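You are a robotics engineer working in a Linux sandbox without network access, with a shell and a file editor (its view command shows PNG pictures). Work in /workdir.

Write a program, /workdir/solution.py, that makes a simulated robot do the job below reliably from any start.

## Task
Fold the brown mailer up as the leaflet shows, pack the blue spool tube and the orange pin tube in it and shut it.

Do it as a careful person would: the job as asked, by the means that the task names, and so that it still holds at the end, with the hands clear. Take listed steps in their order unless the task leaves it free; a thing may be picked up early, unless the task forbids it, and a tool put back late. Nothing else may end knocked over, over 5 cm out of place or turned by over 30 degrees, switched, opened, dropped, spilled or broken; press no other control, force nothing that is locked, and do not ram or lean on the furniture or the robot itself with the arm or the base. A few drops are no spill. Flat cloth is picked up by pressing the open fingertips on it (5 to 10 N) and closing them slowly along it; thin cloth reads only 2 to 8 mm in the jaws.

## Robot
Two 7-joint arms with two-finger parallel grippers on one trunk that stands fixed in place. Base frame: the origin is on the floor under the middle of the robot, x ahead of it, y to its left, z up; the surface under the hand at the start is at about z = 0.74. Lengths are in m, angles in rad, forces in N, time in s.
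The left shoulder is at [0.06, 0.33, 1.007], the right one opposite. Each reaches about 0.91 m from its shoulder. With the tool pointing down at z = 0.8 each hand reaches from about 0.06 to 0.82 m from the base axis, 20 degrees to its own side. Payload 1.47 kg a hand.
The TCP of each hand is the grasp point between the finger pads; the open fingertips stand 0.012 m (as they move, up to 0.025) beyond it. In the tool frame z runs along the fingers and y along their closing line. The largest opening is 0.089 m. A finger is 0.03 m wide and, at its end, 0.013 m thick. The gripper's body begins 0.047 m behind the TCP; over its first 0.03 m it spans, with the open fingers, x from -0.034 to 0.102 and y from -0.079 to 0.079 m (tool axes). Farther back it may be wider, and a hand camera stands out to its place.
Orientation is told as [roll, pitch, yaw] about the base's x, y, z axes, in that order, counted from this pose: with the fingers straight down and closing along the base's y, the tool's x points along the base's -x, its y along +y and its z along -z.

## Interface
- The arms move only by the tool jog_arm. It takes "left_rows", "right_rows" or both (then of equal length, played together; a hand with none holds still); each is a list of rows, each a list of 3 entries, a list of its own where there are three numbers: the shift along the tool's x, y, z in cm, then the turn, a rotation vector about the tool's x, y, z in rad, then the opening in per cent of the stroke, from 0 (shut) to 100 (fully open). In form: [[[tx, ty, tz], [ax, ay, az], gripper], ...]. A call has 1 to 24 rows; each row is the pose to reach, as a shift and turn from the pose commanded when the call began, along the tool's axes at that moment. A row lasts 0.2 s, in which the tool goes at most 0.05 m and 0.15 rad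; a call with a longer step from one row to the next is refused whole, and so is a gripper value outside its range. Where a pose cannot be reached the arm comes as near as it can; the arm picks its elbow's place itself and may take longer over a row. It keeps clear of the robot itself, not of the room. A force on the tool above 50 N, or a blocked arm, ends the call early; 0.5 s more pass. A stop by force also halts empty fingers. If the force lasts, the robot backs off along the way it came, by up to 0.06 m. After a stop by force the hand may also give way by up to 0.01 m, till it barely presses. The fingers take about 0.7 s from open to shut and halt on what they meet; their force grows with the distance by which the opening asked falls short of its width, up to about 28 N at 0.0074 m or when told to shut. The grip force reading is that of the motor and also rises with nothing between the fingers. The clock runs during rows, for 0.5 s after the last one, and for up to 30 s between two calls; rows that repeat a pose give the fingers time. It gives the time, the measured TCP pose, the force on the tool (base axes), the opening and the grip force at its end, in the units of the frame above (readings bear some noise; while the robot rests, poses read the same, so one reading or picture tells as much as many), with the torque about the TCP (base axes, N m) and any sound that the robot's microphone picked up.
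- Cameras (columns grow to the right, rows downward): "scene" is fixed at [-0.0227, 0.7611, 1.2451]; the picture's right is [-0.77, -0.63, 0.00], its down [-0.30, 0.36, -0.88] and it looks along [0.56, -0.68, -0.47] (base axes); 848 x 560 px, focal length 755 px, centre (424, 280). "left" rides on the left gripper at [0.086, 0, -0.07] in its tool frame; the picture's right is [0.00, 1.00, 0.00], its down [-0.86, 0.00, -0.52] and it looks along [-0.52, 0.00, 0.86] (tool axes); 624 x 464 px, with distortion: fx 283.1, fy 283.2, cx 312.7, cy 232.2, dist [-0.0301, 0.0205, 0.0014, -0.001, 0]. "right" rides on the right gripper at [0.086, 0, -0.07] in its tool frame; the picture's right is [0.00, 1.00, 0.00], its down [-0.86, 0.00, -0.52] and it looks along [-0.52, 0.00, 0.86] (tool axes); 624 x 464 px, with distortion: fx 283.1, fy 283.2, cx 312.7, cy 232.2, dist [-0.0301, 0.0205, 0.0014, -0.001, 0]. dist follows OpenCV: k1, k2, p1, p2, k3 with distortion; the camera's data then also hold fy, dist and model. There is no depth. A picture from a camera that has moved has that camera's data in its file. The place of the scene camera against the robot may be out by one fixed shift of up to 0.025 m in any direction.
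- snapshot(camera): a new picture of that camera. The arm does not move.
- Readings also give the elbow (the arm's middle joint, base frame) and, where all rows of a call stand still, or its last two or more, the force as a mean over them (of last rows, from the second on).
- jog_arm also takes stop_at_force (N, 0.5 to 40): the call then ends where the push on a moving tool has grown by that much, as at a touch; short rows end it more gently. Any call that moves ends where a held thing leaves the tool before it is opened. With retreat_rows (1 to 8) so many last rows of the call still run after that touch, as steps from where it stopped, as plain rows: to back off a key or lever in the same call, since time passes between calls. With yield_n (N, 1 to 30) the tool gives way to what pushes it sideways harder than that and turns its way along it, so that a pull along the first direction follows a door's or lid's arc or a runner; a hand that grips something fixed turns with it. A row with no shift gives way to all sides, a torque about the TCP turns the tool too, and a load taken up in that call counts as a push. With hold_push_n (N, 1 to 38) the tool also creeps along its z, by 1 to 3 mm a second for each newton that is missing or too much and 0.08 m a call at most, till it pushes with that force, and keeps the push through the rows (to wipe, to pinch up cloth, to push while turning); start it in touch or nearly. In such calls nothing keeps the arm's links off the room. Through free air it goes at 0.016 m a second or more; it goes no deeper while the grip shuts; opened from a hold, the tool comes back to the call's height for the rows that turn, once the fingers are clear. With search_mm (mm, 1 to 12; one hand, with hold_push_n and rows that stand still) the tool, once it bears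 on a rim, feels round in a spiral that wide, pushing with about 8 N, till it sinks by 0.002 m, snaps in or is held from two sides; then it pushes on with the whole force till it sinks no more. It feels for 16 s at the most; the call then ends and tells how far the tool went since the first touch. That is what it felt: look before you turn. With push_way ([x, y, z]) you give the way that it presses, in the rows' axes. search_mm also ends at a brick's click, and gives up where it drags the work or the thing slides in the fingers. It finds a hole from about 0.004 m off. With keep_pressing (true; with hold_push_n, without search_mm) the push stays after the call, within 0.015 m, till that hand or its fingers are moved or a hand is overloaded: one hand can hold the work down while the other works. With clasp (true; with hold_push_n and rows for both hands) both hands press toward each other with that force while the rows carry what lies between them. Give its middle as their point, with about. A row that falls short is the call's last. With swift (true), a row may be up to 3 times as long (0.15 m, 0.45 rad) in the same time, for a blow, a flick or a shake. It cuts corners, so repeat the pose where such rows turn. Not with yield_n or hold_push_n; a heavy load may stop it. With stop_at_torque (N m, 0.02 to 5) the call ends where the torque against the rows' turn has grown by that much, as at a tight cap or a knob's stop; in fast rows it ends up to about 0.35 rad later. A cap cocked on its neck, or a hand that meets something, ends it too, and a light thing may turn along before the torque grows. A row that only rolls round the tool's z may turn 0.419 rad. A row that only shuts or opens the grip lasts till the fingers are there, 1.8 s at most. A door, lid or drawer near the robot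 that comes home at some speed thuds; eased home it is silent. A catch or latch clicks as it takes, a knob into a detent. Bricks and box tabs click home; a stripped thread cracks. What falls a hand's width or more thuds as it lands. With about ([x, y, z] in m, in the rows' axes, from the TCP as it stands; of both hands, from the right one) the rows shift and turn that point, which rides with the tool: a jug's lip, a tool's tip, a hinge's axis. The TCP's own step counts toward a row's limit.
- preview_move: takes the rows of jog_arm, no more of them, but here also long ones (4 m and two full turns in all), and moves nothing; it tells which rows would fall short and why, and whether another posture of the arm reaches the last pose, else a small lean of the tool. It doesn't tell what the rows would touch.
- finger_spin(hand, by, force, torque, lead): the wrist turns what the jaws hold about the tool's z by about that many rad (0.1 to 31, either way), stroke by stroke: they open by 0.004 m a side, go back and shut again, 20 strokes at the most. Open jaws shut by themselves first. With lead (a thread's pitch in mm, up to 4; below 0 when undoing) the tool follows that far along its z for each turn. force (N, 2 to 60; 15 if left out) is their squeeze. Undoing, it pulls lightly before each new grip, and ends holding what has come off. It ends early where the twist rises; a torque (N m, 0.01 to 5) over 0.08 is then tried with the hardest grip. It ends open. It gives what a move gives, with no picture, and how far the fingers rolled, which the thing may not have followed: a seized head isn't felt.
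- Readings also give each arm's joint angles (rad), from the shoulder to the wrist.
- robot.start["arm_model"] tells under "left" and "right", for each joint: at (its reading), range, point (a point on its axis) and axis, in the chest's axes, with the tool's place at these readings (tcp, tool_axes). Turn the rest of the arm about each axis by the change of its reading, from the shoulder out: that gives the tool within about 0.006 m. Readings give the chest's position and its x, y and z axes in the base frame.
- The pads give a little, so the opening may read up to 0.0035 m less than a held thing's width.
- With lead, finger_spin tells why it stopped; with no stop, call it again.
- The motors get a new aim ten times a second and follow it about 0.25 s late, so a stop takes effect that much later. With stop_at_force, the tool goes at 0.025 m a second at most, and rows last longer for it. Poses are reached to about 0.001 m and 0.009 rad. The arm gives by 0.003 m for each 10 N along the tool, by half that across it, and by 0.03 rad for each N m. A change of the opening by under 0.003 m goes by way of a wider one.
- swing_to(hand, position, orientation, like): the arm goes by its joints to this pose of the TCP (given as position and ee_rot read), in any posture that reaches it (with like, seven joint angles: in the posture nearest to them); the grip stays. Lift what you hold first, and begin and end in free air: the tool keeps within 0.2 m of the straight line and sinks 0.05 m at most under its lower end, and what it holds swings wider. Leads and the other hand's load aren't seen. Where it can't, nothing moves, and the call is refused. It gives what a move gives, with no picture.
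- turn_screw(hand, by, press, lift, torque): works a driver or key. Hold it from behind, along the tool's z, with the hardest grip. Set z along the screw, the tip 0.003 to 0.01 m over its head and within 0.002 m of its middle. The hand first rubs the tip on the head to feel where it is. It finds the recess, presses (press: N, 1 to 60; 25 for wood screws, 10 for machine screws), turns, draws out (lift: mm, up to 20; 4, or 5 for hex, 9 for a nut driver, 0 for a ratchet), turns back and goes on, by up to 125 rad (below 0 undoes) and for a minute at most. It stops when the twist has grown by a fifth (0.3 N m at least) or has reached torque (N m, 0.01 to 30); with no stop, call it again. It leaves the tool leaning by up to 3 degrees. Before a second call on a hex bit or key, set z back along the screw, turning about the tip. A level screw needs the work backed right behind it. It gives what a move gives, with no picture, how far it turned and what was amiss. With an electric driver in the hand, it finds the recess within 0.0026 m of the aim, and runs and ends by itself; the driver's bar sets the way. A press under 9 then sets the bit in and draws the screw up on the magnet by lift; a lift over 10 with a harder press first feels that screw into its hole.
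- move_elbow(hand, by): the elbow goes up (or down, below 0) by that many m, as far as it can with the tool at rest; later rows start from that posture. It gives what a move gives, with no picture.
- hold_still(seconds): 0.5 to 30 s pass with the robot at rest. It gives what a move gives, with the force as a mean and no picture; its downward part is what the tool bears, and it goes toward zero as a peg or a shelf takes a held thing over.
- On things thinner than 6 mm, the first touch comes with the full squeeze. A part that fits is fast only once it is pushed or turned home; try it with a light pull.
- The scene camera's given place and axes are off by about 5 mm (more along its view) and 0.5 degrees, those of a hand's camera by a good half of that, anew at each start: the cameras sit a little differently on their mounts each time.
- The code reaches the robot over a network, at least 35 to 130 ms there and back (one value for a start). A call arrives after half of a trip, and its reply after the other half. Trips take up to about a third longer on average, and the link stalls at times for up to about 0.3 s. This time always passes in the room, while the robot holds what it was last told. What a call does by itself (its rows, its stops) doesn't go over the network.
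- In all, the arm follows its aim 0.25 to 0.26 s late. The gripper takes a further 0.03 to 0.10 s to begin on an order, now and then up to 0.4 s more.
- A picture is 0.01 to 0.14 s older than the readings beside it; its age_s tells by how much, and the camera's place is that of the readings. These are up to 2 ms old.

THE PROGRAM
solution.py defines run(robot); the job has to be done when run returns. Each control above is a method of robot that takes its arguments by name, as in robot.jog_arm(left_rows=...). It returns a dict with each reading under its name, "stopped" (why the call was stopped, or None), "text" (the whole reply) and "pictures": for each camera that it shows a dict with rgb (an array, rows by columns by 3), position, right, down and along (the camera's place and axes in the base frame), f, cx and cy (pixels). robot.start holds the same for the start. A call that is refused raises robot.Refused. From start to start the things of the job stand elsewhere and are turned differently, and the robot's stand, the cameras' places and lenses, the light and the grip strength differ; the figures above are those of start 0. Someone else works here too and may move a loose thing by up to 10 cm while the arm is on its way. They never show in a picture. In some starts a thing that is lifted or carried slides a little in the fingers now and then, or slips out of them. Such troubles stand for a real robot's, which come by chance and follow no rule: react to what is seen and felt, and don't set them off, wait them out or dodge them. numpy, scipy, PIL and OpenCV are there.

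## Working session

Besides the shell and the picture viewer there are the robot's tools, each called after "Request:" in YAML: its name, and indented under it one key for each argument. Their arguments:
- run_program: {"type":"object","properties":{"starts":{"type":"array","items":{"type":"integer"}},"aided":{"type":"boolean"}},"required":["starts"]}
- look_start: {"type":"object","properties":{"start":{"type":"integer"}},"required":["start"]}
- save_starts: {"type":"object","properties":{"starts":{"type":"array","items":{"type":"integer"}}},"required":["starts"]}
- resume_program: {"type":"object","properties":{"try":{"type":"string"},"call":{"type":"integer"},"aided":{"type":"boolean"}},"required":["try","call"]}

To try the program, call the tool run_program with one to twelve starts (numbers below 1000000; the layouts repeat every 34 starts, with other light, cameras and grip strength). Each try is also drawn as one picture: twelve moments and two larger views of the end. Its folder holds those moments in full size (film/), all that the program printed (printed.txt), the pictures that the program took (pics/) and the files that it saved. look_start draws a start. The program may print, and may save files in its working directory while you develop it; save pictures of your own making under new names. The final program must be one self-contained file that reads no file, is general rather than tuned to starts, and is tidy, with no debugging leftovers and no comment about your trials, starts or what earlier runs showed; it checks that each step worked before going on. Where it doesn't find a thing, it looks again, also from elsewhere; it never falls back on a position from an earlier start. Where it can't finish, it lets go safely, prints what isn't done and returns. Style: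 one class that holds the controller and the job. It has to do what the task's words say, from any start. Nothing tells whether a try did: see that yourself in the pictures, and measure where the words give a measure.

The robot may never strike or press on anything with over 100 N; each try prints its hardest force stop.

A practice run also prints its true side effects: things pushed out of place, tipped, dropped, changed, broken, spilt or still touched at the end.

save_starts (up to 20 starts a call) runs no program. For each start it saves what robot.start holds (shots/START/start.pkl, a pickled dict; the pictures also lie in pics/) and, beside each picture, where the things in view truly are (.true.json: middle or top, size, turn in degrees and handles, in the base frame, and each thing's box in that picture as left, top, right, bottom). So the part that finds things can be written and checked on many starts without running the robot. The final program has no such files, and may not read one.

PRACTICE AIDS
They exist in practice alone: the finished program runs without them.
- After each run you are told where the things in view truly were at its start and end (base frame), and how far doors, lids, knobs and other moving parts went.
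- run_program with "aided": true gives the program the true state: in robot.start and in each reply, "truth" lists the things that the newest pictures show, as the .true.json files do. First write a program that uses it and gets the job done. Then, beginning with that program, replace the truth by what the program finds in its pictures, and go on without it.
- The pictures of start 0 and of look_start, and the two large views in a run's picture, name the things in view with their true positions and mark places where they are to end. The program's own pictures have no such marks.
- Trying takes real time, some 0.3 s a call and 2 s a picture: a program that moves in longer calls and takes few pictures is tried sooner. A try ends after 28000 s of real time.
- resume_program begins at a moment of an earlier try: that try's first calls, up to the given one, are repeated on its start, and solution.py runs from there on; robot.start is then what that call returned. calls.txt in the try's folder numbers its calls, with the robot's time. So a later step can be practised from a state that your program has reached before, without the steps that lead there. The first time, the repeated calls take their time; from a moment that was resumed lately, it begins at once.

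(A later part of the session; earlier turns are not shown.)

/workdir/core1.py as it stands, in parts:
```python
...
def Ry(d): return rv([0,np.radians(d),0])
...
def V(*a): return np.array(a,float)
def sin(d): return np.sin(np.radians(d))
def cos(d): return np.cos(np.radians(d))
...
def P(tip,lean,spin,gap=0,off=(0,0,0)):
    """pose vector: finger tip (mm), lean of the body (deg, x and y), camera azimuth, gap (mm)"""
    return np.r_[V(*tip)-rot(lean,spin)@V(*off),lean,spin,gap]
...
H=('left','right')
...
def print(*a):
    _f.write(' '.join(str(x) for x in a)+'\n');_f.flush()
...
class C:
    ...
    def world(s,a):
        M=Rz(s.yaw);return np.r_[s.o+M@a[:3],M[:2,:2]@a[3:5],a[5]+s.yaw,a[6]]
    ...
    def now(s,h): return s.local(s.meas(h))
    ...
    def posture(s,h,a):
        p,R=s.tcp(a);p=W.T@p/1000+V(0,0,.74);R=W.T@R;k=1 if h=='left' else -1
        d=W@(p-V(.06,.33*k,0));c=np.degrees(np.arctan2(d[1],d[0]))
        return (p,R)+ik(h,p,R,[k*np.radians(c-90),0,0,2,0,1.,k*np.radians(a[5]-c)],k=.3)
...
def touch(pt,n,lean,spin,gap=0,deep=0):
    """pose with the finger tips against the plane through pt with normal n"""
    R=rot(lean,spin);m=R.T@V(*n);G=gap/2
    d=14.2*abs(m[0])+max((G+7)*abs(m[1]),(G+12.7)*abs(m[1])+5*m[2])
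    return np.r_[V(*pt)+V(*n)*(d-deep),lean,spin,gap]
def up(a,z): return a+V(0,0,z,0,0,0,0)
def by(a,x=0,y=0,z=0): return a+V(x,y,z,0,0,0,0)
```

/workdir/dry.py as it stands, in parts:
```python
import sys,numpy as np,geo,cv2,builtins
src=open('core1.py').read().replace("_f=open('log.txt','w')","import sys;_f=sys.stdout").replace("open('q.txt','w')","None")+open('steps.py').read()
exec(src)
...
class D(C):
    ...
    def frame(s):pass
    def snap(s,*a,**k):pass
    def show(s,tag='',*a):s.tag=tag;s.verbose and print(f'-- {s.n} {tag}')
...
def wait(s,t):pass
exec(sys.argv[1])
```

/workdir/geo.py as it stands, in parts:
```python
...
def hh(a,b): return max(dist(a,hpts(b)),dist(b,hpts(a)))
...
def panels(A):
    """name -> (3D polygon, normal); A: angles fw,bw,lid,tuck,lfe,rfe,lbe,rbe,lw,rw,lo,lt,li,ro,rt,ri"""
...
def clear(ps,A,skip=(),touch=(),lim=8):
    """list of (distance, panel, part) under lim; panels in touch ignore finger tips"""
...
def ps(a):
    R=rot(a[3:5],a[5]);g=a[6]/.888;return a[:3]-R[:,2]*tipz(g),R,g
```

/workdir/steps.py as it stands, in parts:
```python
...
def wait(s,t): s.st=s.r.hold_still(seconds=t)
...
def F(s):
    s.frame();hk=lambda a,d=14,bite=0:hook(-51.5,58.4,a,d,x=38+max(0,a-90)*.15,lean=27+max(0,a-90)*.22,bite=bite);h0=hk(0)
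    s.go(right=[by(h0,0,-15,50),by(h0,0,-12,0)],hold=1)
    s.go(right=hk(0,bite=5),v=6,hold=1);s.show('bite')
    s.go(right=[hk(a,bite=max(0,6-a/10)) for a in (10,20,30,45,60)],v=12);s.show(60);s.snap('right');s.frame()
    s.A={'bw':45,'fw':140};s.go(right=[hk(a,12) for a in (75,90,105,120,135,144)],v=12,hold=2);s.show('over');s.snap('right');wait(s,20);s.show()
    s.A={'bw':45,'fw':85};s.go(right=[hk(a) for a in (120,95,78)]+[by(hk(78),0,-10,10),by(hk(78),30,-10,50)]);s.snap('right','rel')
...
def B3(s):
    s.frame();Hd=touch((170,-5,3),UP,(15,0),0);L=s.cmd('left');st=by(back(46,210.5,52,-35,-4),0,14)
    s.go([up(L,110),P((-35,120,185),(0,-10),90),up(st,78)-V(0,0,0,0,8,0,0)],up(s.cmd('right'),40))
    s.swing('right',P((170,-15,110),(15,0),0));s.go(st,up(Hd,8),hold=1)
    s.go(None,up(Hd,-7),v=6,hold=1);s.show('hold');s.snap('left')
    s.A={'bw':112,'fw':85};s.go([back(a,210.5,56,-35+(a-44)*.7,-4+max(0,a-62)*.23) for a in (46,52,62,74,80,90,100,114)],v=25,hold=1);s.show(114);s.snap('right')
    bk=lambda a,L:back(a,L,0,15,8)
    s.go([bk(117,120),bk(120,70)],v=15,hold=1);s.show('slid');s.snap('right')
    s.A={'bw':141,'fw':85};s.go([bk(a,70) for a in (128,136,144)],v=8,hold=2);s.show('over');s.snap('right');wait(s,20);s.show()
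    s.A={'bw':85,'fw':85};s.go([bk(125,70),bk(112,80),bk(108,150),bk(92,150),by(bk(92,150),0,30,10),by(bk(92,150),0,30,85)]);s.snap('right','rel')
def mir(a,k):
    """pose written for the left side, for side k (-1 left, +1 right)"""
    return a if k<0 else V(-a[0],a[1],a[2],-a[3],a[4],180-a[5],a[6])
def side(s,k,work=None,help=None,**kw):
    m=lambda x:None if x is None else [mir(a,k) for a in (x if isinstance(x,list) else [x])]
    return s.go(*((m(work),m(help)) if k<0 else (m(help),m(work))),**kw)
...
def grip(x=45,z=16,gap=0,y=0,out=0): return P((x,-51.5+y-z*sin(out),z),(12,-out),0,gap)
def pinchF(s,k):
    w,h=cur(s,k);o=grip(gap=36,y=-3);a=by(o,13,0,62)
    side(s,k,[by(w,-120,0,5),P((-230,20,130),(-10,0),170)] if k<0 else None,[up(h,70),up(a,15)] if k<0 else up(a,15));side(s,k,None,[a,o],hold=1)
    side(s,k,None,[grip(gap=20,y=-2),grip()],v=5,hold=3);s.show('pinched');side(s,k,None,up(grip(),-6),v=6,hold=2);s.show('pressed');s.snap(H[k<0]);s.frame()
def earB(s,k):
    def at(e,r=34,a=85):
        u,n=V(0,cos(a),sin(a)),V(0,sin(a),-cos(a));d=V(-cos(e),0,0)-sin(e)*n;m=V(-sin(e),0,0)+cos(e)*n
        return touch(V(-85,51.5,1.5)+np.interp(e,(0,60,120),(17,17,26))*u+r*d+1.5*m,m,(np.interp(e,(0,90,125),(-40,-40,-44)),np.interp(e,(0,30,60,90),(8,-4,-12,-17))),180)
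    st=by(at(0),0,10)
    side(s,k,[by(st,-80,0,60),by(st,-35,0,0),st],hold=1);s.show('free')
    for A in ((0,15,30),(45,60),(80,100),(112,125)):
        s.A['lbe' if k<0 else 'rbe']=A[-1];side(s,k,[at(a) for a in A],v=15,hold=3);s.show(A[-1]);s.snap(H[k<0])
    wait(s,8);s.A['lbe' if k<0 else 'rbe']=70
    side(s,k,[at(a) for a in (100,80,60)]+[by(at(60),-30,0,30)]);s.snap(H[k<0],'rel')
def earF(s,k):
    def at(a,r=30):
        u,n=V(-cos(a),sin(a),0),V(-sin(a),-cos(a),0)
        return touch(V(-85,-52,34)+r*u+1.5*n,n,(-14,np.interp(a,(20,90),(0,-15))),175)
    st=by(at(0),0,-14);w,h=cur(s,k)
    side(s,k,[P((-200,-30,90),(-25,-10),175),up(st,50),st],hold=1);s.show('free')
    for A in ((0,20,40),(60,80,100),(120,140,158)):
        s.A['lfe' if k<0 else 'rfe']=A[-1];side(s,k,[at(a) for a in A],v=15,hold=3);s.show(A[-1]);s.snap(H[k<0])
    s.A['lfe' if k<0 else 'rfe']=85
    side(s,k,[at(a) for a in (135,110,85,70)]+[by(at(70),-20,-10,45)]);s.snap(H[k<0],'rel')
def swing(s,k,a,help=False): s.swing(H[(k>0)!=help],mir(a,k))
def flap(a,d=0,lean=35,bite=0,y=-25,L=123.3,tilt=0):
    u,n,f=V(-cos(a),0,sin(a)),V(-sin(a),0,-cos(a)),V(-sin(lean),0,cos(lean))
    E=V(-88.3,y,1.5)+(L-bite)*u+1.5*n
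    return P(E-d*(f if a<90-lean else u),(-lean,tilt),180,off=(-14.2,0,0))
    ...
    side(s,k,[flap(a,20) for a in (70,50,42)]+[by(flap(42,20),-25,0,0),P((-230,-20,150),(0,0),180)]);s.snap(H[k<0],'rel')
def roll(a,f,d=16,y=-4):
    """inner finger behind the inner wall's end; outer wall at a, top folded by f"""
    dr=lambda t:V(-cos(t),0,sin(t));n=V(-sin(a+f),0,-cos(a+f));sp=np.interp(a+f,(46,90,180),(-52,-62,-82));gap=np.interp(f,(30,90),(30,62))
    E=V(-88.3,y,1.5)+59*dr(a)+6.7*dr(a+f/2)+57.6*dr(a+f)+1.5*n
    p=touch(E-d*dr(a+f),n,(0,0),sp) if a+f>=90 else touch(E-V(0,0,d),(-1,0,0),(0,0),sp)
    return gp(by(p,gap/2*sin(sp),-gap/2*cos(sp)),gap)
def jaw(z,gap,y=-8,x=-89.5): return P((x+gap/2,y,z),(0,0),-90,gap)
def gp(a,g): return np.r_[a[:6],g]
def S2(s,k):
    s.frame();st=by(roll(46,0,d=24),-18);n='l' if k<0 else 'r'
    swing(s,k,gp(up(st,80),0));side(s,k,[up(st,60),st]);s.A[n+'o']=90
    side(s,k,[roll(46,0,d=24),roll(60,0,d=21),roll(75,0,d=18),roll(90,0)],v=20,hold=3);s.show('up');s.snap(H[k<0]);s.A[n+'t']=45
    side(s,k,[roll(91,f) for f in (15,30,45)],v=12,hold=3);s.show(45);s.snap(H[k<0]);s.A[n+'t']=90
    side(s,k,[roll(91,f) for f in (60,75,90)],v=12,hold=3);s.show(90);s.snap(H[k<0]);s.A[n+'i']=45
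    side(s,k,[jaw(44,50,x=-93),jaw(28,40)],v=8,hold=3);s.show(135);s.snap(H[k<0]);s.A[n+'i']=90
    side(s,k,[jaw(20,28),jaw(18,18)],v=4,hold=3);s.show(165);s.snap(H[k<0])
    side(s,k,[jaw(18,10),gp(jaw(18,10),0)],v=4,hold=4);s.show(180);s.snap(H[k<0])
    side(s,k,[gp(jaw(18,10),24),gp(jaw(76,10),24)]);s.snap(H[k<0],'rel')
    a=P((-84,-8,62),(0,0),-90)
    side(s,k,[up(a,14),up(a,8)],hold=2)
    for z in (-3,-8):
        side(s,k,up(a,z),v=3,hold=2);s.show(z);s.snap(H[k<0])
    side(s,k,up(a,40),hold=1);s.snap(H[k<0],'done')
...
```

```bash
cd /workdir
cat > t1.py <<'E'
exec(open('dry.py').read().replace("exec(sys.argv[1])",""))
def at(e,lean,spin,r=28,h=14,a=85):
    u,n=V(0,cos(a),sin(a)),V(0,sin(a),-cos(a));d=V(-cos(e),0,0)-sin(e)*n;m=V(-sin(e),0,0)+cos(e)*n
    return touch(V(-85,51.5,1.5)+h*u+r*d+1.5*m,m,lean,spin)
s=D(grip(),grip());Hp=grip()
for sp in (-90,-75,-60,-45):
  for lean in ((0,-20),(0,-27),(-8,-24),(8,-24)):
    o=[]
    for e in (50,90,120,155):
        a=at(e,lean,sp);s.A={'fw':90,'bw':86,'lbe':e}
        c=[x for x in geo.clear(geo.ps(a),s.A,touch=list(geo.panels(s.A)),lim=30) if x[2] not in('finger','tip') and x[1]!='table']
        q=min(min(3.054-abs(s.posture(H[k>0],by(mir(a,k),-40,Y))[2][6]) for Y in (412,480)) for k in (-1,1))
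        o.append(f"{c[0][0] if c else 30:.0f}{c[0][2][:3] if c else ''} hh{geo.hh(geo.ps(a),geo.ps(Hp))[0]:.0f} q{q:.2f}")
    print(sp,lean,' | '.join(o))
E
python3 t1.py
```

```text
-90 (0, -20) -4mot hh53 q0.94 | 12mot hh35 q1.04 | 16mot hh27 q1.08 | 11mot hh13 q1.08
-90 (0, -27) 7mot hh53 q1.01 | 21bod hh36 q1.00 | 17bod hh27 q0.94 | 20mot hh13 q0.37
-90 (-8, -24) 3mot hh51 q0.03 | 17mot hh31 q0.00 | 20mot hh23 q0.00 | 15mot hh18 q0.32
-90 (8, -24) 2mot hh42 q1.32 | 17mot hh28 q0.00 | 17bod hh19 q0.00 | 16mot hh2 q0.00
-75 (0, -20) -5mot hh52 q1.20 | 8mot hh34 q1.30 | 11mot hh25 q1.34 | 8mot hh15 q1.35
-75 (0, -27) 5mot hh48 q1.28 | 18mot hh36 q1.29 | 12bod hh24 q1.18 | 12bod hh15 q0.67
-75 (-8, -24) 0mot hh54 q0.30 | 15mot hh38 q0.17 | 15mot hh25 q0.00 | 13mot hh23 q0.58
-75 (8, -24) 2mot hh43 q1.58 | 13mot hh26 q0.17 | 15bod hh18 q0.21 | 12mot hh4 q0.24
-60 (0, -20) -4bod hh61 q1.47 | 8mot hh49 q1.56 | 10bod hh32 q1.60 | 8bod hh20 q1.61
-60 (0, -27) 2bod hh58 q1.54 | 12bod hh40 q1.56 | 3bod hh28 q1.42 | 2bod hh15 q0.87
-60 (-8, -24) -0bod hh75 q0.55 | 13bod hh53 q0.45 | 5bod hh39 q0.22 | 4bod hh29 q0.84
-60 (8, -24) -2bod hh51 q1.85 | 12bod hh35 q0.42 | 6bod hh16 q0.47 | 5bod hh3 q0.51
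-45 (0, -20) -8knu hh39 q1.74 | 2knu hh32 q1.82 | 5knu hh21 q1.86 | -1knu hh12 q1.87
-45 (0, -27) -2knu hh46 q1.80 | 5bod hh38 q1.83 | 0bod hh31 q1.72 | -2bod hh11 q0.89
-45 (-8, -24) -6knu hh44 q0.80 | 6knu hh42 q0.71 | 1bod hh29 q0.52 | -0bod hh17 q1.13
-45 (8, -24) -8knu hh42 q2.11 | 4knu hh37 q0.68 | 3bod hh19 q0.73 | 1bod hh7 q0.77
```

```bash
cd /workdir && python3 - <<'E'
t=open('steps.py').read()
a=t.index('def earB');b=t.index('def earF')
t=t[:a]+'''def bear(e,h,r,lean,spin,a=85):
    u,n=V(0,cos(a),sin(a)),V(0,sin(a),-cos(a));d=V(-cos(e),0,0)-sin(e)*n;m=V(-sin(e),0,0)+cos(e)*n
    return touch(V(-85,51.5,1.5)+h*u+r*d+1.5*m,m,lean,spin)
def earB(s,k):
    at=lambda e:bear(e,np.interp(e,(0,30,60,120),(13,19,22,26)),37,(np.interp(e,(0,30,90,125),(-37,-39,-40,-44)),np.interp(e,(0,30,50,70,90),(27,24,10,-8,-17))),180,np.interp(e,(0,15,45,80),(85,92,92,86)))
    st=by(at(0),0,10)
    side(s,k,[by(st,-80,0,60),by(st,-35,0,0),st],hold=1,free=True);s.show('free')
    for A in ((0,10,20),(30,),(40,50),(60,80,100),(112,122)):
        s.A['lbe' if k<0 else 'rbe']=A[-1];side(s,k,[at(a) for a in A],v=15,hold=3);s.show(A[-1]);s.snap(H[k<0])
    wait(s,4);s.A['lbe' if k<0 else 'rbe']=70
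    side(s,k,[at(a) for a in (100,80,65)]+[by(at(65),-30,0,30)]);s.snap(H[k<0],'rel')
def earB2(s,k):
    at=lambda e:bear(e,13,27,(1,np.interp(e,(60,120),(-26,-21))),-75)
    st=by(at(62),-8,-4)
    side(s,k,P((-190,-10,120),(0,0),180));swing(s,k,P((-170,-10,110),(0,-10),-75))
    side(s,k,[by(st,-5,-25,60),st],hold=1,free=True);s.show('free')
    for A in ((70,90,110),(130,145,158)):
        s.A['lbe' if k<0 else 'rbe']=A[-1];side(s,k,[at(a) for a in A],v=12,hold=3);s.show(A[-1]);s.snap(H[k<0])
    wait(s,5);s.A['lbe' if k<0 else 'rbe']=88
    side(s,k,[at(a) for a in (130,105,85)]+[by(at(85),-10,0,0),by(at(85),-12,-25,60)]);s.snap(H[k<0],'rel')
def repush(s,k):
    at=lambda y:P((-122,y+8,112),(-22,0),0)
    side(s,k,[P((-190,10,110),(-5,-8),-40),P((-190,95,120),(-22,0),0),at(95)],free=True);s.A['bw']=92
    side(s,k,at(46),v=15,hold=3);s.show('pushed');s.snap(H[k<0]);s.A['bw']=86
    side(s,k,[at(80),P((-190,90,120),(-22,0),0)]);s.snap(H[k<0],'rel')
'''+t[b:]
a=t.index('def flap');b=t.index('def roll')
t=t[:a]+'''def flap(a,d=0,lean=35,bite=0,y=-22,L=123.3,tilt=0):
    u,n,f=V(-cos(a),0,sin(a)),V(-sin(a),0,-cos(a)),V(-sin(lean),0,cos(lean))
    E=V(-88.3,y,1.5)+(L-bite)*u+1.5*n
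    return P(E-d*(f if a<90-lean else u),(-lean,tilt),0,off=(14.2,0,0))
def rolled(a,t,x):
    p=V(x,0,0);return np.r_[p+Ry(t)@(a[:3]-p),a[3]+t,a[4:]]
def S1(s,k):
    s.frame();st=up(flap(0,15,bite=4),33);n='l' if k<0 else 'r';hi=rolled(grip(),*((5.3,212) if k<0 else (7.5,88)))
    side(s,k,[by(st,-20,20,70),by(st,-25)],[grip(),hi],hold=1);s.show('lifted');s.snap(H[k<0])
    side(s,k,st,v=8,hold=1);s.show('bite');s.A[n+'o']=40
    side(s,k,[flap(25,15,bite=5),flap(35,15,bite=5),flap(40,17,bite=5)],[(grip()+hi)/2,grip(),up(grip(),-4)],v=8,hold=4);s.show(40);s.snap(H[k<0]);s.A[n+'o']=90
    side(s,k,[flap(a,20,bite=3) for a in (50,60,75,85,96)],v=20,hold=8);s.show(90);s.snap(H[k<0]);s.A[n+'o']=45
    side(s,k,[flap(a,20) for a in (70,50,42)]+[by(flap(42,20),-12,0,0)]);s.snap(H[k<0],'rel')
'''+t[b:]
t=t.replace("swing(s,k,gp(up(st,80),0));side(s,k,[up(st,60),st]);","side(s,k,[by(st,-5),st],free=True);")
t=t.replace("side(s,k,[jaw(18,10),gp(jaw(18,10),0)],v=4,hold=4)","side(s,k,[jaw(16,10),gp(jaw(12,10),0)],v=3,hold=4)")
t=t.replace("[gp(jaw(18,10),24),gp(jaw(76,10),24)]","[gp(jaw(16,10),24),gp(jaw(76,10),24)]")
t=t.replace("side(s,k,None,up(grip(),-6),v=6,hold=2)","side(s,k,None,up(grip(),-4),v=6,hold=2)")
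t=t.replace("for a in (128,136,144)],v=8,hold=2);s.show('over');s.snap('right');wait(s,20)","for a in (128,136,148)],v=8,hold=2);s.show('over');s.snap('right');wait(s,8)").replace("wait(s,20)","wait(s,8)")
open('steps.py','w').write(t)
E
time python3 dry.py "s=D(P((-230,20,130),(-10,0),170),up(grip(),-6),{'fw':90,'bw':85});s.verbose=0
for k in (-1,1):
  earB(s,k);earF(s,k);earB2(s,k);repush(s,k);S1(s,k);S2(s,k)
  if k<0:swap(s)" | grep -v "S2 hh 1[5-9]"
```

```text
6 earB l[-1.7, lw, knuckle, 4.7, lfe, body]
11 earF l[-5.9, lfe, finger, -2.2, fw, finger]
15 earB2 l[-3.6, lbe, finger]
16 earB2 l[-3.7, lbe, finger, -1.7, lfe, finger]
17 earB2 hh 14 motor
20 repush l[-6.0, lw, finger]
24 S1 l[-1.1, li, finger]
25 S1 l[-1.9, li, finger]
28 S2 l[-0.8, li, finger]
50 earB r[-1.4, rw, knuckle, 4.7, rfe, body]
55 earF r[-5.9, rfe, finger, -2.2, fw, finger]
59 earB2 r[-3.2, rbe, finger]
60 earB2 r[-4.0, rbe, finger, -1.7, rfe, finger]
61 earB2 hh 13 motor
64 repush r[-6.0, rw, finger]
68 S1 r[-1.1, ri, finger]
69 S1 r[-1.9, ri, finger]
72 S2 r[-0.8, ri, finger]
real	0m34.679s
user	0m33.972s
sys	0m0.906s
```

```bash
cd /workdir && sed -i 's/side(s,k,at(46),v=15/side(s,k,at(54),v=15/' steps.py && cat > j.py <<'E'
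def job(s):
    s.snap('left');s.frame();s.at['left']=s.world(up(s.now('left'),-7))
    B3(s);pinchF(s,-1);k=-1;earB(s,k);earF(s,k);earB2(s,k);repush(s,k);S1(s,k);S2(s,k);s.snap()
E
cat core1.py steps.py j.py > solution.py
```

```text
(no output)
```

Request:
resume_program:
  try: "030_start25"
  call: 38
  aided: true

```text
start 25: the program ran to its end; ended at 208 s after 90 calls; force stops 0; side effects: sample box front is still touched; picture: runs/033_start25/film.png
truly, at the start (base frame, m): brown mailer middle [0.514, -0.014, 0.741], turned -81.0 degrees; blue spool tube middle [0.513, 0.349, 0.753], turned -176.0 degrees; brown mailer inside top [0.518, -0.013, 0.743], turned -81.0 degrees; orange pin tube middle [0.488, -0.274, 0.753], turned 28.0 degrees; brown mailer left inner wall middle [0.485, 0.166, 0.741], turned to -0.0 degrees (shut 90.0, open 0.0); brown mailer left wall top middle [0.49, 0.135, 0.741], turned to -0.0 degrees (shut 90.0, open 0.0); brown mailer left back ear middle [0.576, 0.105, 0.741], turned to 0.0 degrees (shut 90.0, open 0.0); brown mailer left outer wall middle [0.495, 0.102, 0.741], turned to -0.0 degrees (shut 90.0, open 0.0); brown mailer left lid wing middle [0.657, 0.109, 0.741], turned to 0.0 degrees (shut 90.0, open 0.0); brown mailer right front ear middle [0.453, -0.133, 0.741], turned to -0.0 degrees (shut 90.0, open 0.0); brown mailer right wall top middle [0.539, -0.163, 0.741], turned to -0.0 degrees (shut 90.0, open 0.0); brown mailer right outer wall middle [0.534, -0.131, 0.741], turned to -0.0 degrees (shut 90.0, open 0.0); brown mailer right inner wall middle [0.544, -0.195, 0.741], turned to -0.0 degrees (shut 90.0, open 0.0); brown mailer front wall middle [0.435, -0.027, 0.741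], turned to 0.0 degrees (shut 90.0, open 0.0); brown mailer left front ear middle [0.419, 0.079, 0.741], turned to -0.0 degrees (shut 90.0, open 0.0); brown mailer back wall middle [0.595, -0.001, 0.741], turned to -0.0 degrees (shut 90.0, open 0.0)
truly, at the end (base frame, m): brown mailer middle [0.421, 0.034, 0.742], turned -88.0 degrees; blue spool tube middle [0.518, 0.334, 0.753], turned -176.0 degrees; brown mailer inside top [0.425, 0.034, 0.743], turned -88.0 degrees; orange pin tube middle [0.488, -0.274, 0.753], turned 28.0 degrees; brown mailer front wall middle [0.369, 0.032, 0.771], turned to 89.8 degrees (shut 90.0, open 0.0); brown mailer right front ear middle [0.373, -0.075, 0.77], turned to -0.3 degrees (shut 90.0, open 0.0); brown mailer left lid wing middle [0.48, 0.135, 0.85], turned to 1.3 degrees (shut 90.0, open 0.0); brown mailer right outer wall middle [0.425, -0.084, 0.742], turned to 0.8 degrees (shut 90.0, open 0.0); brown mailer left front ear middle [0.388, 0.119, 0.77], turned to 87.2 degrees (shut 90.0, open 0.0); brown mailer left back ear middle [0.45, 0.122, 0.772], turned to 85.9 degrees (shut 90.0, open 0.0); brown mailer lid middle [0.484, 0.036, 0.85], turned to 0.2 degrees (shut 90.0, open 0.0); brown mailer back wall middle [0.475, 0.036, 0.771], turned to 83.5 degrees (shut 90.0, open 0.0); brown mailer right wall top middle [0.426, -0.117, 0.742], turned to 1.2 degrees (shut 90.0, open 0.0); brown mailer right back ear middle [0.482, -0.071, 0.769], turned to -7.8 degrees (shut 90.0, open 0.0); brown mailer tuck flap middle [0.492, 0.037, 0.925], turned to 0.1 degrees (shut 90.0, open 0.0); brown mailer left outer wall middle [0.416, 0.152, 0.742], turned to 0.2 degrees (shut 90.0, open 0.0)
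truly, parts that move: brown mailer left inner wall turns from 90 (shut) to 0 (open) degrees: -0 at the start, -0.3 to 12.9 on the way, -0.3 at the end; brown mailer left wall top turns from 90 (shut) to 0 (open) degrees: -0 at the start, -0 to 39.5 on the way, 27.2 at the end; brown mailer left back ear turns from 90 (shut) to 0 (open) degrees: 0 at the start, -21.9 to 147.7 on the way, 85.9 at the end; brown mailer left outer wall turns from 90 (shut) to 0 (open) degrees: -0 at the start, -2.9 to 11.8 on the way, 0.2 at the end; brown mailer left lid wing turns from 90 (shut) to 0 (open) degrees: 0 at the start, 0 to 1.3 on the way, 1.3 at the end; brown mailer right front ear turns from 90 (shut) to 0 (open) degrees: -0 at the start, -0.4 to -0 on the way, -0.3 at the end; brown mailer right wall top turns from 90 (shut) to 0 (open) degrees: -0 at the start, -0.3 to 1.5 on the way, 1.2 at the end; brown mailer right outer wall turns from 90 (shut) to 0 (open) degrees: -0 at the start, -0 to 2.8 on the way, 0.8 at the end
```

```bash
cd /workdir && cat > lg.sh <<'E'
#!/bin/bash
# compact log of the newest run (or $1)
d=${1:-$(ls -dt runs/* | head -1)}
sed -e 's/array(//g; s/\.,/,/g; s/\.\]/]/g; s/np.float64//g; s/  */ /g; s/ ([0-9]*) / /; s/\[ /[/g' $d/log.txt | cut -c1-220 | awk '/^ SNAP/{printf "%s\n",$0;next}{print}'
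E
chmod +x lg.sh; ./lg.sh
```

```text
 SNAP l ([-35, 419, 1]), 2.0, 0) bw=46 fw=83
 swing right 4.1 [0.4 -0.15 0. 2.53 0.38 0.7 1.65] [0.4 -0.15 -0.01 2.53 0.38 0.7 1.65] [-0.2 0.4 -0.4 0.1 -0.1 -0.1 0. ] []
hold t 88.3 l [-37.2 227.7 98.1] F[-0.2 -0.4 -0.7] | r [169.5 -3.9 6.2] F[1.8 -5.1 14.1] 
 SNAP l ([0, 0, 1]), 0.0, 0) bw=46 fw=83
114 t 91.8 l [11.1 1.6 140.6] F[-0.1 1. 0. ] | r [169.5 -3.7 6.2] F[1.9 -3.8 14. ] 
 SNAP r ([0, 0, 2]), 0.0, 0) bw=112 fw=83 l=6
slid t 94.1 l [11.6 29. 59. ] F[0.6 1.4 0.2] | r [169.5 -3.6 6.2] F[1.6 -3.9 14.9] 
 SNAP r ([0, 0, 1]), 0.0, 0) bw=122 fw=83 l=3
over t 96.4 l [12.6 7.1 42.2] F[-1.2 4.2 9.8] | r [169.4 -3.1 6.5] F[1.7 -2.6 13. ] 
 SNAP r ([-1, -3, 1]), 1.0, 0) bw=142 fw=83 lbe=-9 l=12 rbe=-9
 t 105.0 l [12.5 4.5 39.3] F[-0.5 3.5 4.9] | r [169.4 -3.1 6.5] F[1.7 -2.7 12.7] 
 SNAP rel r ([-1, -3, 2]), 1.0, 0) bw=86 fw=83 lbe=-8 rbe=-8
pinched t 114.8 l [-231.9 17.5 129.1] F[-0.2 0.5 0. ] | r [45.2 -51.7 15.7] F[-0.7 -0.2 0.7] gap2.9 
pressed t 116.0 l [-231.9 17.5 129.2] F[-0.8 -1.3 -0.2] | r [44.1 -51.1 15.1] F[-1.4 -1. 4.6] gap2.9 
 SNAP r ([0, 0, 2]), 0.0, 0) bw=84 fw=90 rbe=-8
free t 118.7 l [-124.6 72.3 12.2] F[-1.5 0.3 2.6] | r [43.9 -50.8 15.1] F[-0.9 -0.3 5.8] gap2.9 
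20 t 120.5 l [-126.4 45.9 17. ] F[-1.1 2.2 0.5] | r [44. -51.7 15.2] F[0.5 -1.2 7.5] gap3.2 
 SNAP r ([-1, -1, 3]), 1.0, 2) bw=92 fw=92 lbe=15 rbe=-8
30 t 122.0 l [-125.9 39.8 18.2] F[-0.7 1.9 1. ] | r [44. -51.7 15.2] F[1.4 -3.2 6.6] gap3.2 
 SNAP r ([-1, -1, 3]), 1.0, 2) bw=97 fw=91 lbe=22 rbe=-8
50 t 123.7 l [-126.5 34.4 21.8] F[-5. 6.9 1.5] | r [44.4 -53. 15.4] F[5.5 -5.9 8.9] gap3.2 
 SNAP r ([-2, -3, 5]), 2.0, 2) bw=102 fw=92 lbe=23 low=-3 rbe=-8
100 t 126.2 l [-93.3 11.3 27.1] F[-1.2 -0.3 -0.8] | r [45.1 -51.2 14.7] F[0.4 -1.4 6. ] gap3.2 
 SNAP r ([1, 1, 2]), 0.0, 0) bw=89 fw=90 lbe=94 rbe=-8
122 t 127.9 l [-78.1 12.7 28.5] F[-0.8 0.4 -0.1] | r [45.2 -51.1 14.7] F[2. -1.4 5.6] gap3.2 
 SNAP r ([1, 1, 2]), 0.0, 0) bw=87 fw=90 lbe=115 rbe=-8
 SNAP rel r ([1, 1, 2]), 0.0, 0) bw=83 fw=90 lbe=66 rbe=-8
free t 136.9 l [-117.8 -83.7 33.9] F[0.5 0.2 0.7] | r [45. -50.8 14.8] F[0.2 -1.2 6.2] gap2.6 
40 t 138.7 l [-122.7 -50.2 33.1] F[-1.7 -1.8 0.6] | r [44.9 -49.1 14.9] F[0.5 0.8 5.1] gap3.2 
 SNAP r ([2, 3, 2]), -1.0, 1) bw=82 fw=90 lbe=66 lfe=17 rbe=-8
100 t 140.6 l [-98.9 -22.4 32.7] F[-1.5 -0.5 0.8] | r [45. -49.6 14.9] F[0.2 0.2 6.1] gap2.6 
 SNAP r ([1, 2, 2]), 0.0, 0) bw=82 fw=90 lbe=66 lfe=92 rbe=-8
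158 t 142.4 l [-67.7 -24.4 33.5] F[0.6 -0. -0.1] | r [44.9 -50.2 14.7] F[1.7 -0.4 6.4] gap3.1 
 SNAP r ([1, 1, 2]), 0.0, 0) bw=82 fw=90 lbe=66 lfe=165 rbe=-8
 SNAP rel r ([1, 2, 2]), 0.0, 0) bw=82 fw=90 lbe=66 lfe=87 rbe=-8
 swing left 5.8 [0.38 -0.33 0. 2.71 -0.12 0.6 -2.37] [0.41 -0.32 -0.03 2.71 -0.14 0.6 -2.36] [0.3 0.7 0.1 -0.2 -0. -0. 0. ] []
free t 153.1 l [-124. 34.9 14.7] F[0.3 -0. 0.6] | r [44.6 -50.1 14.9] F[0.6 -1. 6.2] gap2.4 
110 t 155.3 l [-88.6 23.5 16.5] F[-0.8 0.6 -0.6] | r [44.6 -50.2 14.8] F[0.2 0.1 4.7] gap2.4 
 SNAP r ([0, 1, 2]), 0.0, 0) bw=81 fw=90 lbe=106 lfe=91 rbe=-8
158 t 157.2 l [-66.2 26.5 16.2] F[-0. -1. -0.4] | r [44.6 -49.9 14.7] F[0.5 -0. 5.1] gap3.4 
 SNAP r ([1, 2, 2]), 0.0, 0) bw=76 fw=90 lbe=148 lfe=87
 SNAP rel r ([1, 1, 2]), 0.0, 0) bw=76 fw=90 lbe=86 lfe=68 rbe=-8
pushed t 170.1 l [-122.3 62.4 111.2] F[-0.2 0.9 0.4] | r [44.5 -50.2 14.6] F[0.4 0.1 5.4] gap2.9 
 SNAP r ([1, 1, 2]), 0.0, 0) bw=91 fw=90 lbe=86 lfe=68 rbe=-8
 SNAP rel r ([1, 1, 2]), 0.0, 0) bw=86 fw=90 lbe=86 lfe=68 rbe=-8
lifted t 173.3 l [-236.1 -21.8 12.5] F[-0.3 -0.4 0.2] | r [47. -51.8 31.3] F[0.2 -0. -0.2] gap2.9 
 SNAP r ([1, -0, 18]), 0.0, 8) bw=84 fw=85 lfe=68 rbe=-8 row=3
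bite t 175.0 l [-210.1 -21.6 12.9] F[0.6 -0.3 -0.3] | r [47.1 -51.7 31. ] F[1.3 -0.6 0.4] gap2.9 
40 t 178.0 l [-182.5 -21.4 54.2] F[-1.7 -0.7 -2.1] | r [44.2 -49.8 15.2] F[1. -0.1 6.6] gap2.9 
 SNAP r ([0, 2, 3]), 0.0, 1) bw=83 fw=89 lbe=86 lfe=69 liw=13 low=12 lwt=40 rbe=-8
90 t 181.7 l [-91. -21.9 93.5] F[-0.2 0.5 0. ] | r [44.6 -50.2 14.8] F[1. 1.5 5.5] gap2.9 
 SNAP r ([0, 1, 2]), 0.0, 0) bw=83 fw=90 lbe=86 lfe=69 lwt=27 rbe=-8
 SNAP rel r ([0, 1, 2]), 0.0, 0) bw=83 fw=90 lbe=86 lfe=69 lwt=27 rbe=-8
up t 188.6 l [-120.4 -10.2 108.4] F[0.5 -0. 0.9] gap29.8 | r [44.5 -51.4 14.7] F[-0.2 0.9 5.1] gap2.9 
 SNAP r ([0, 0, 2]), 0.0, 0) bw=83 fw=90 lbe=86 lfe=69 lwt=27 rbe=-8
45 t 191.1 l [-79.2 -9.1 101.6] F[0.1 -0. -0.7] gap37.9 | r [44.5 -51.4 14.7] F[-0.9 0.4 5.2] gap2.9 
 SNAP r ([0, 0, 2]), 0.0, 0) bw=83 fw=90 lbe=86 lfe=69 rbe=-8
90 t 193.6 l [-71.4 -7.9 65.3] F[-0.7 -0.7 0.3] gap62.0 | r [44.5 -51.4 14.7] F[-0.6 -0.1 5.2] gap2.9 
 SNAP r ([0, 0, 2]), 0.0, 0) bw=83 fw=90 lbe=86 lfe=69 lwt=27 rbe=-8
135 t 196.1 l [-69.4 -7.7 27.2] F[-0.2 -0.5 -0.2] gap40.1 | r [44.2 -51.6 14.6] F[-0.9 0.8 4.1] gap2.9 
 SNAP r ([0, 0, 2]), 0.0, 0) bw=84 fw=90 lbe=86 lfe=87 lwt=27
165 t 198.4 l [-80.3 -7.6 17.4] F[-0.4 0.7 0.2] gap18.0 | r [44.1 -51.6 14.6] F[-0.7 1. 3.7] gap2.9 
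 SNAP r ([0, 0, 2]), 0.0, 0) bw=84 fw=90 lbe=86 lfe=87 lwt=27 rbe=-8
180 t 200.7 l [-84.5 -7.6 14.6] F[-0.8 -2.2 6.1] gap3.3 | r [44.1 -51.6 14.5] F[-0.2 -0.1 5.1] gap2.9 
 SNAP r ([0, 0, 1]), 0.0, 0) bw=84 fw=90 lbe=90 lfe=90 lwt=27 rbe=-8
 SNAP rel r ([0, 0, 2]), 0.0, 0) bw=84 fw=90 lbe=86 lfe=87 lwt=27 rbe=-8
-3 t 205.5 l [-83.4 -7.5 58.2] F[-0.9 -0.3 0.5] | r [44. -51.8 14.5] F[-1.3 0.8 5.6] gap2.9 
 SNAP r ([0, 0, 2]), 0.0, 0) bw=84 fw=90 lbe=86 lfe=87 lwt=27
-8 t 206.9 l [-83.9 -8. 53.3] F[0.2 -0.2 -0.1] | r [44. -51.8 14.5] F[0.7 -1.2 7.1] gap2.9 
 SNAP r ([0, 0, 2]), 0.0, 0) bw=84 fw=90 lbe=86 lfe=87 lwt=27
 SNAP done r ([0, 0, 2]), 0.0, 0) bw=84 fw=90 lbe=86 lfe=87 rbe=-8
 SNAP s ([0, 0, 2]), 0.0, 0) bw=84 fw=90 lbe=86 lfe=87 rbe=-8
```

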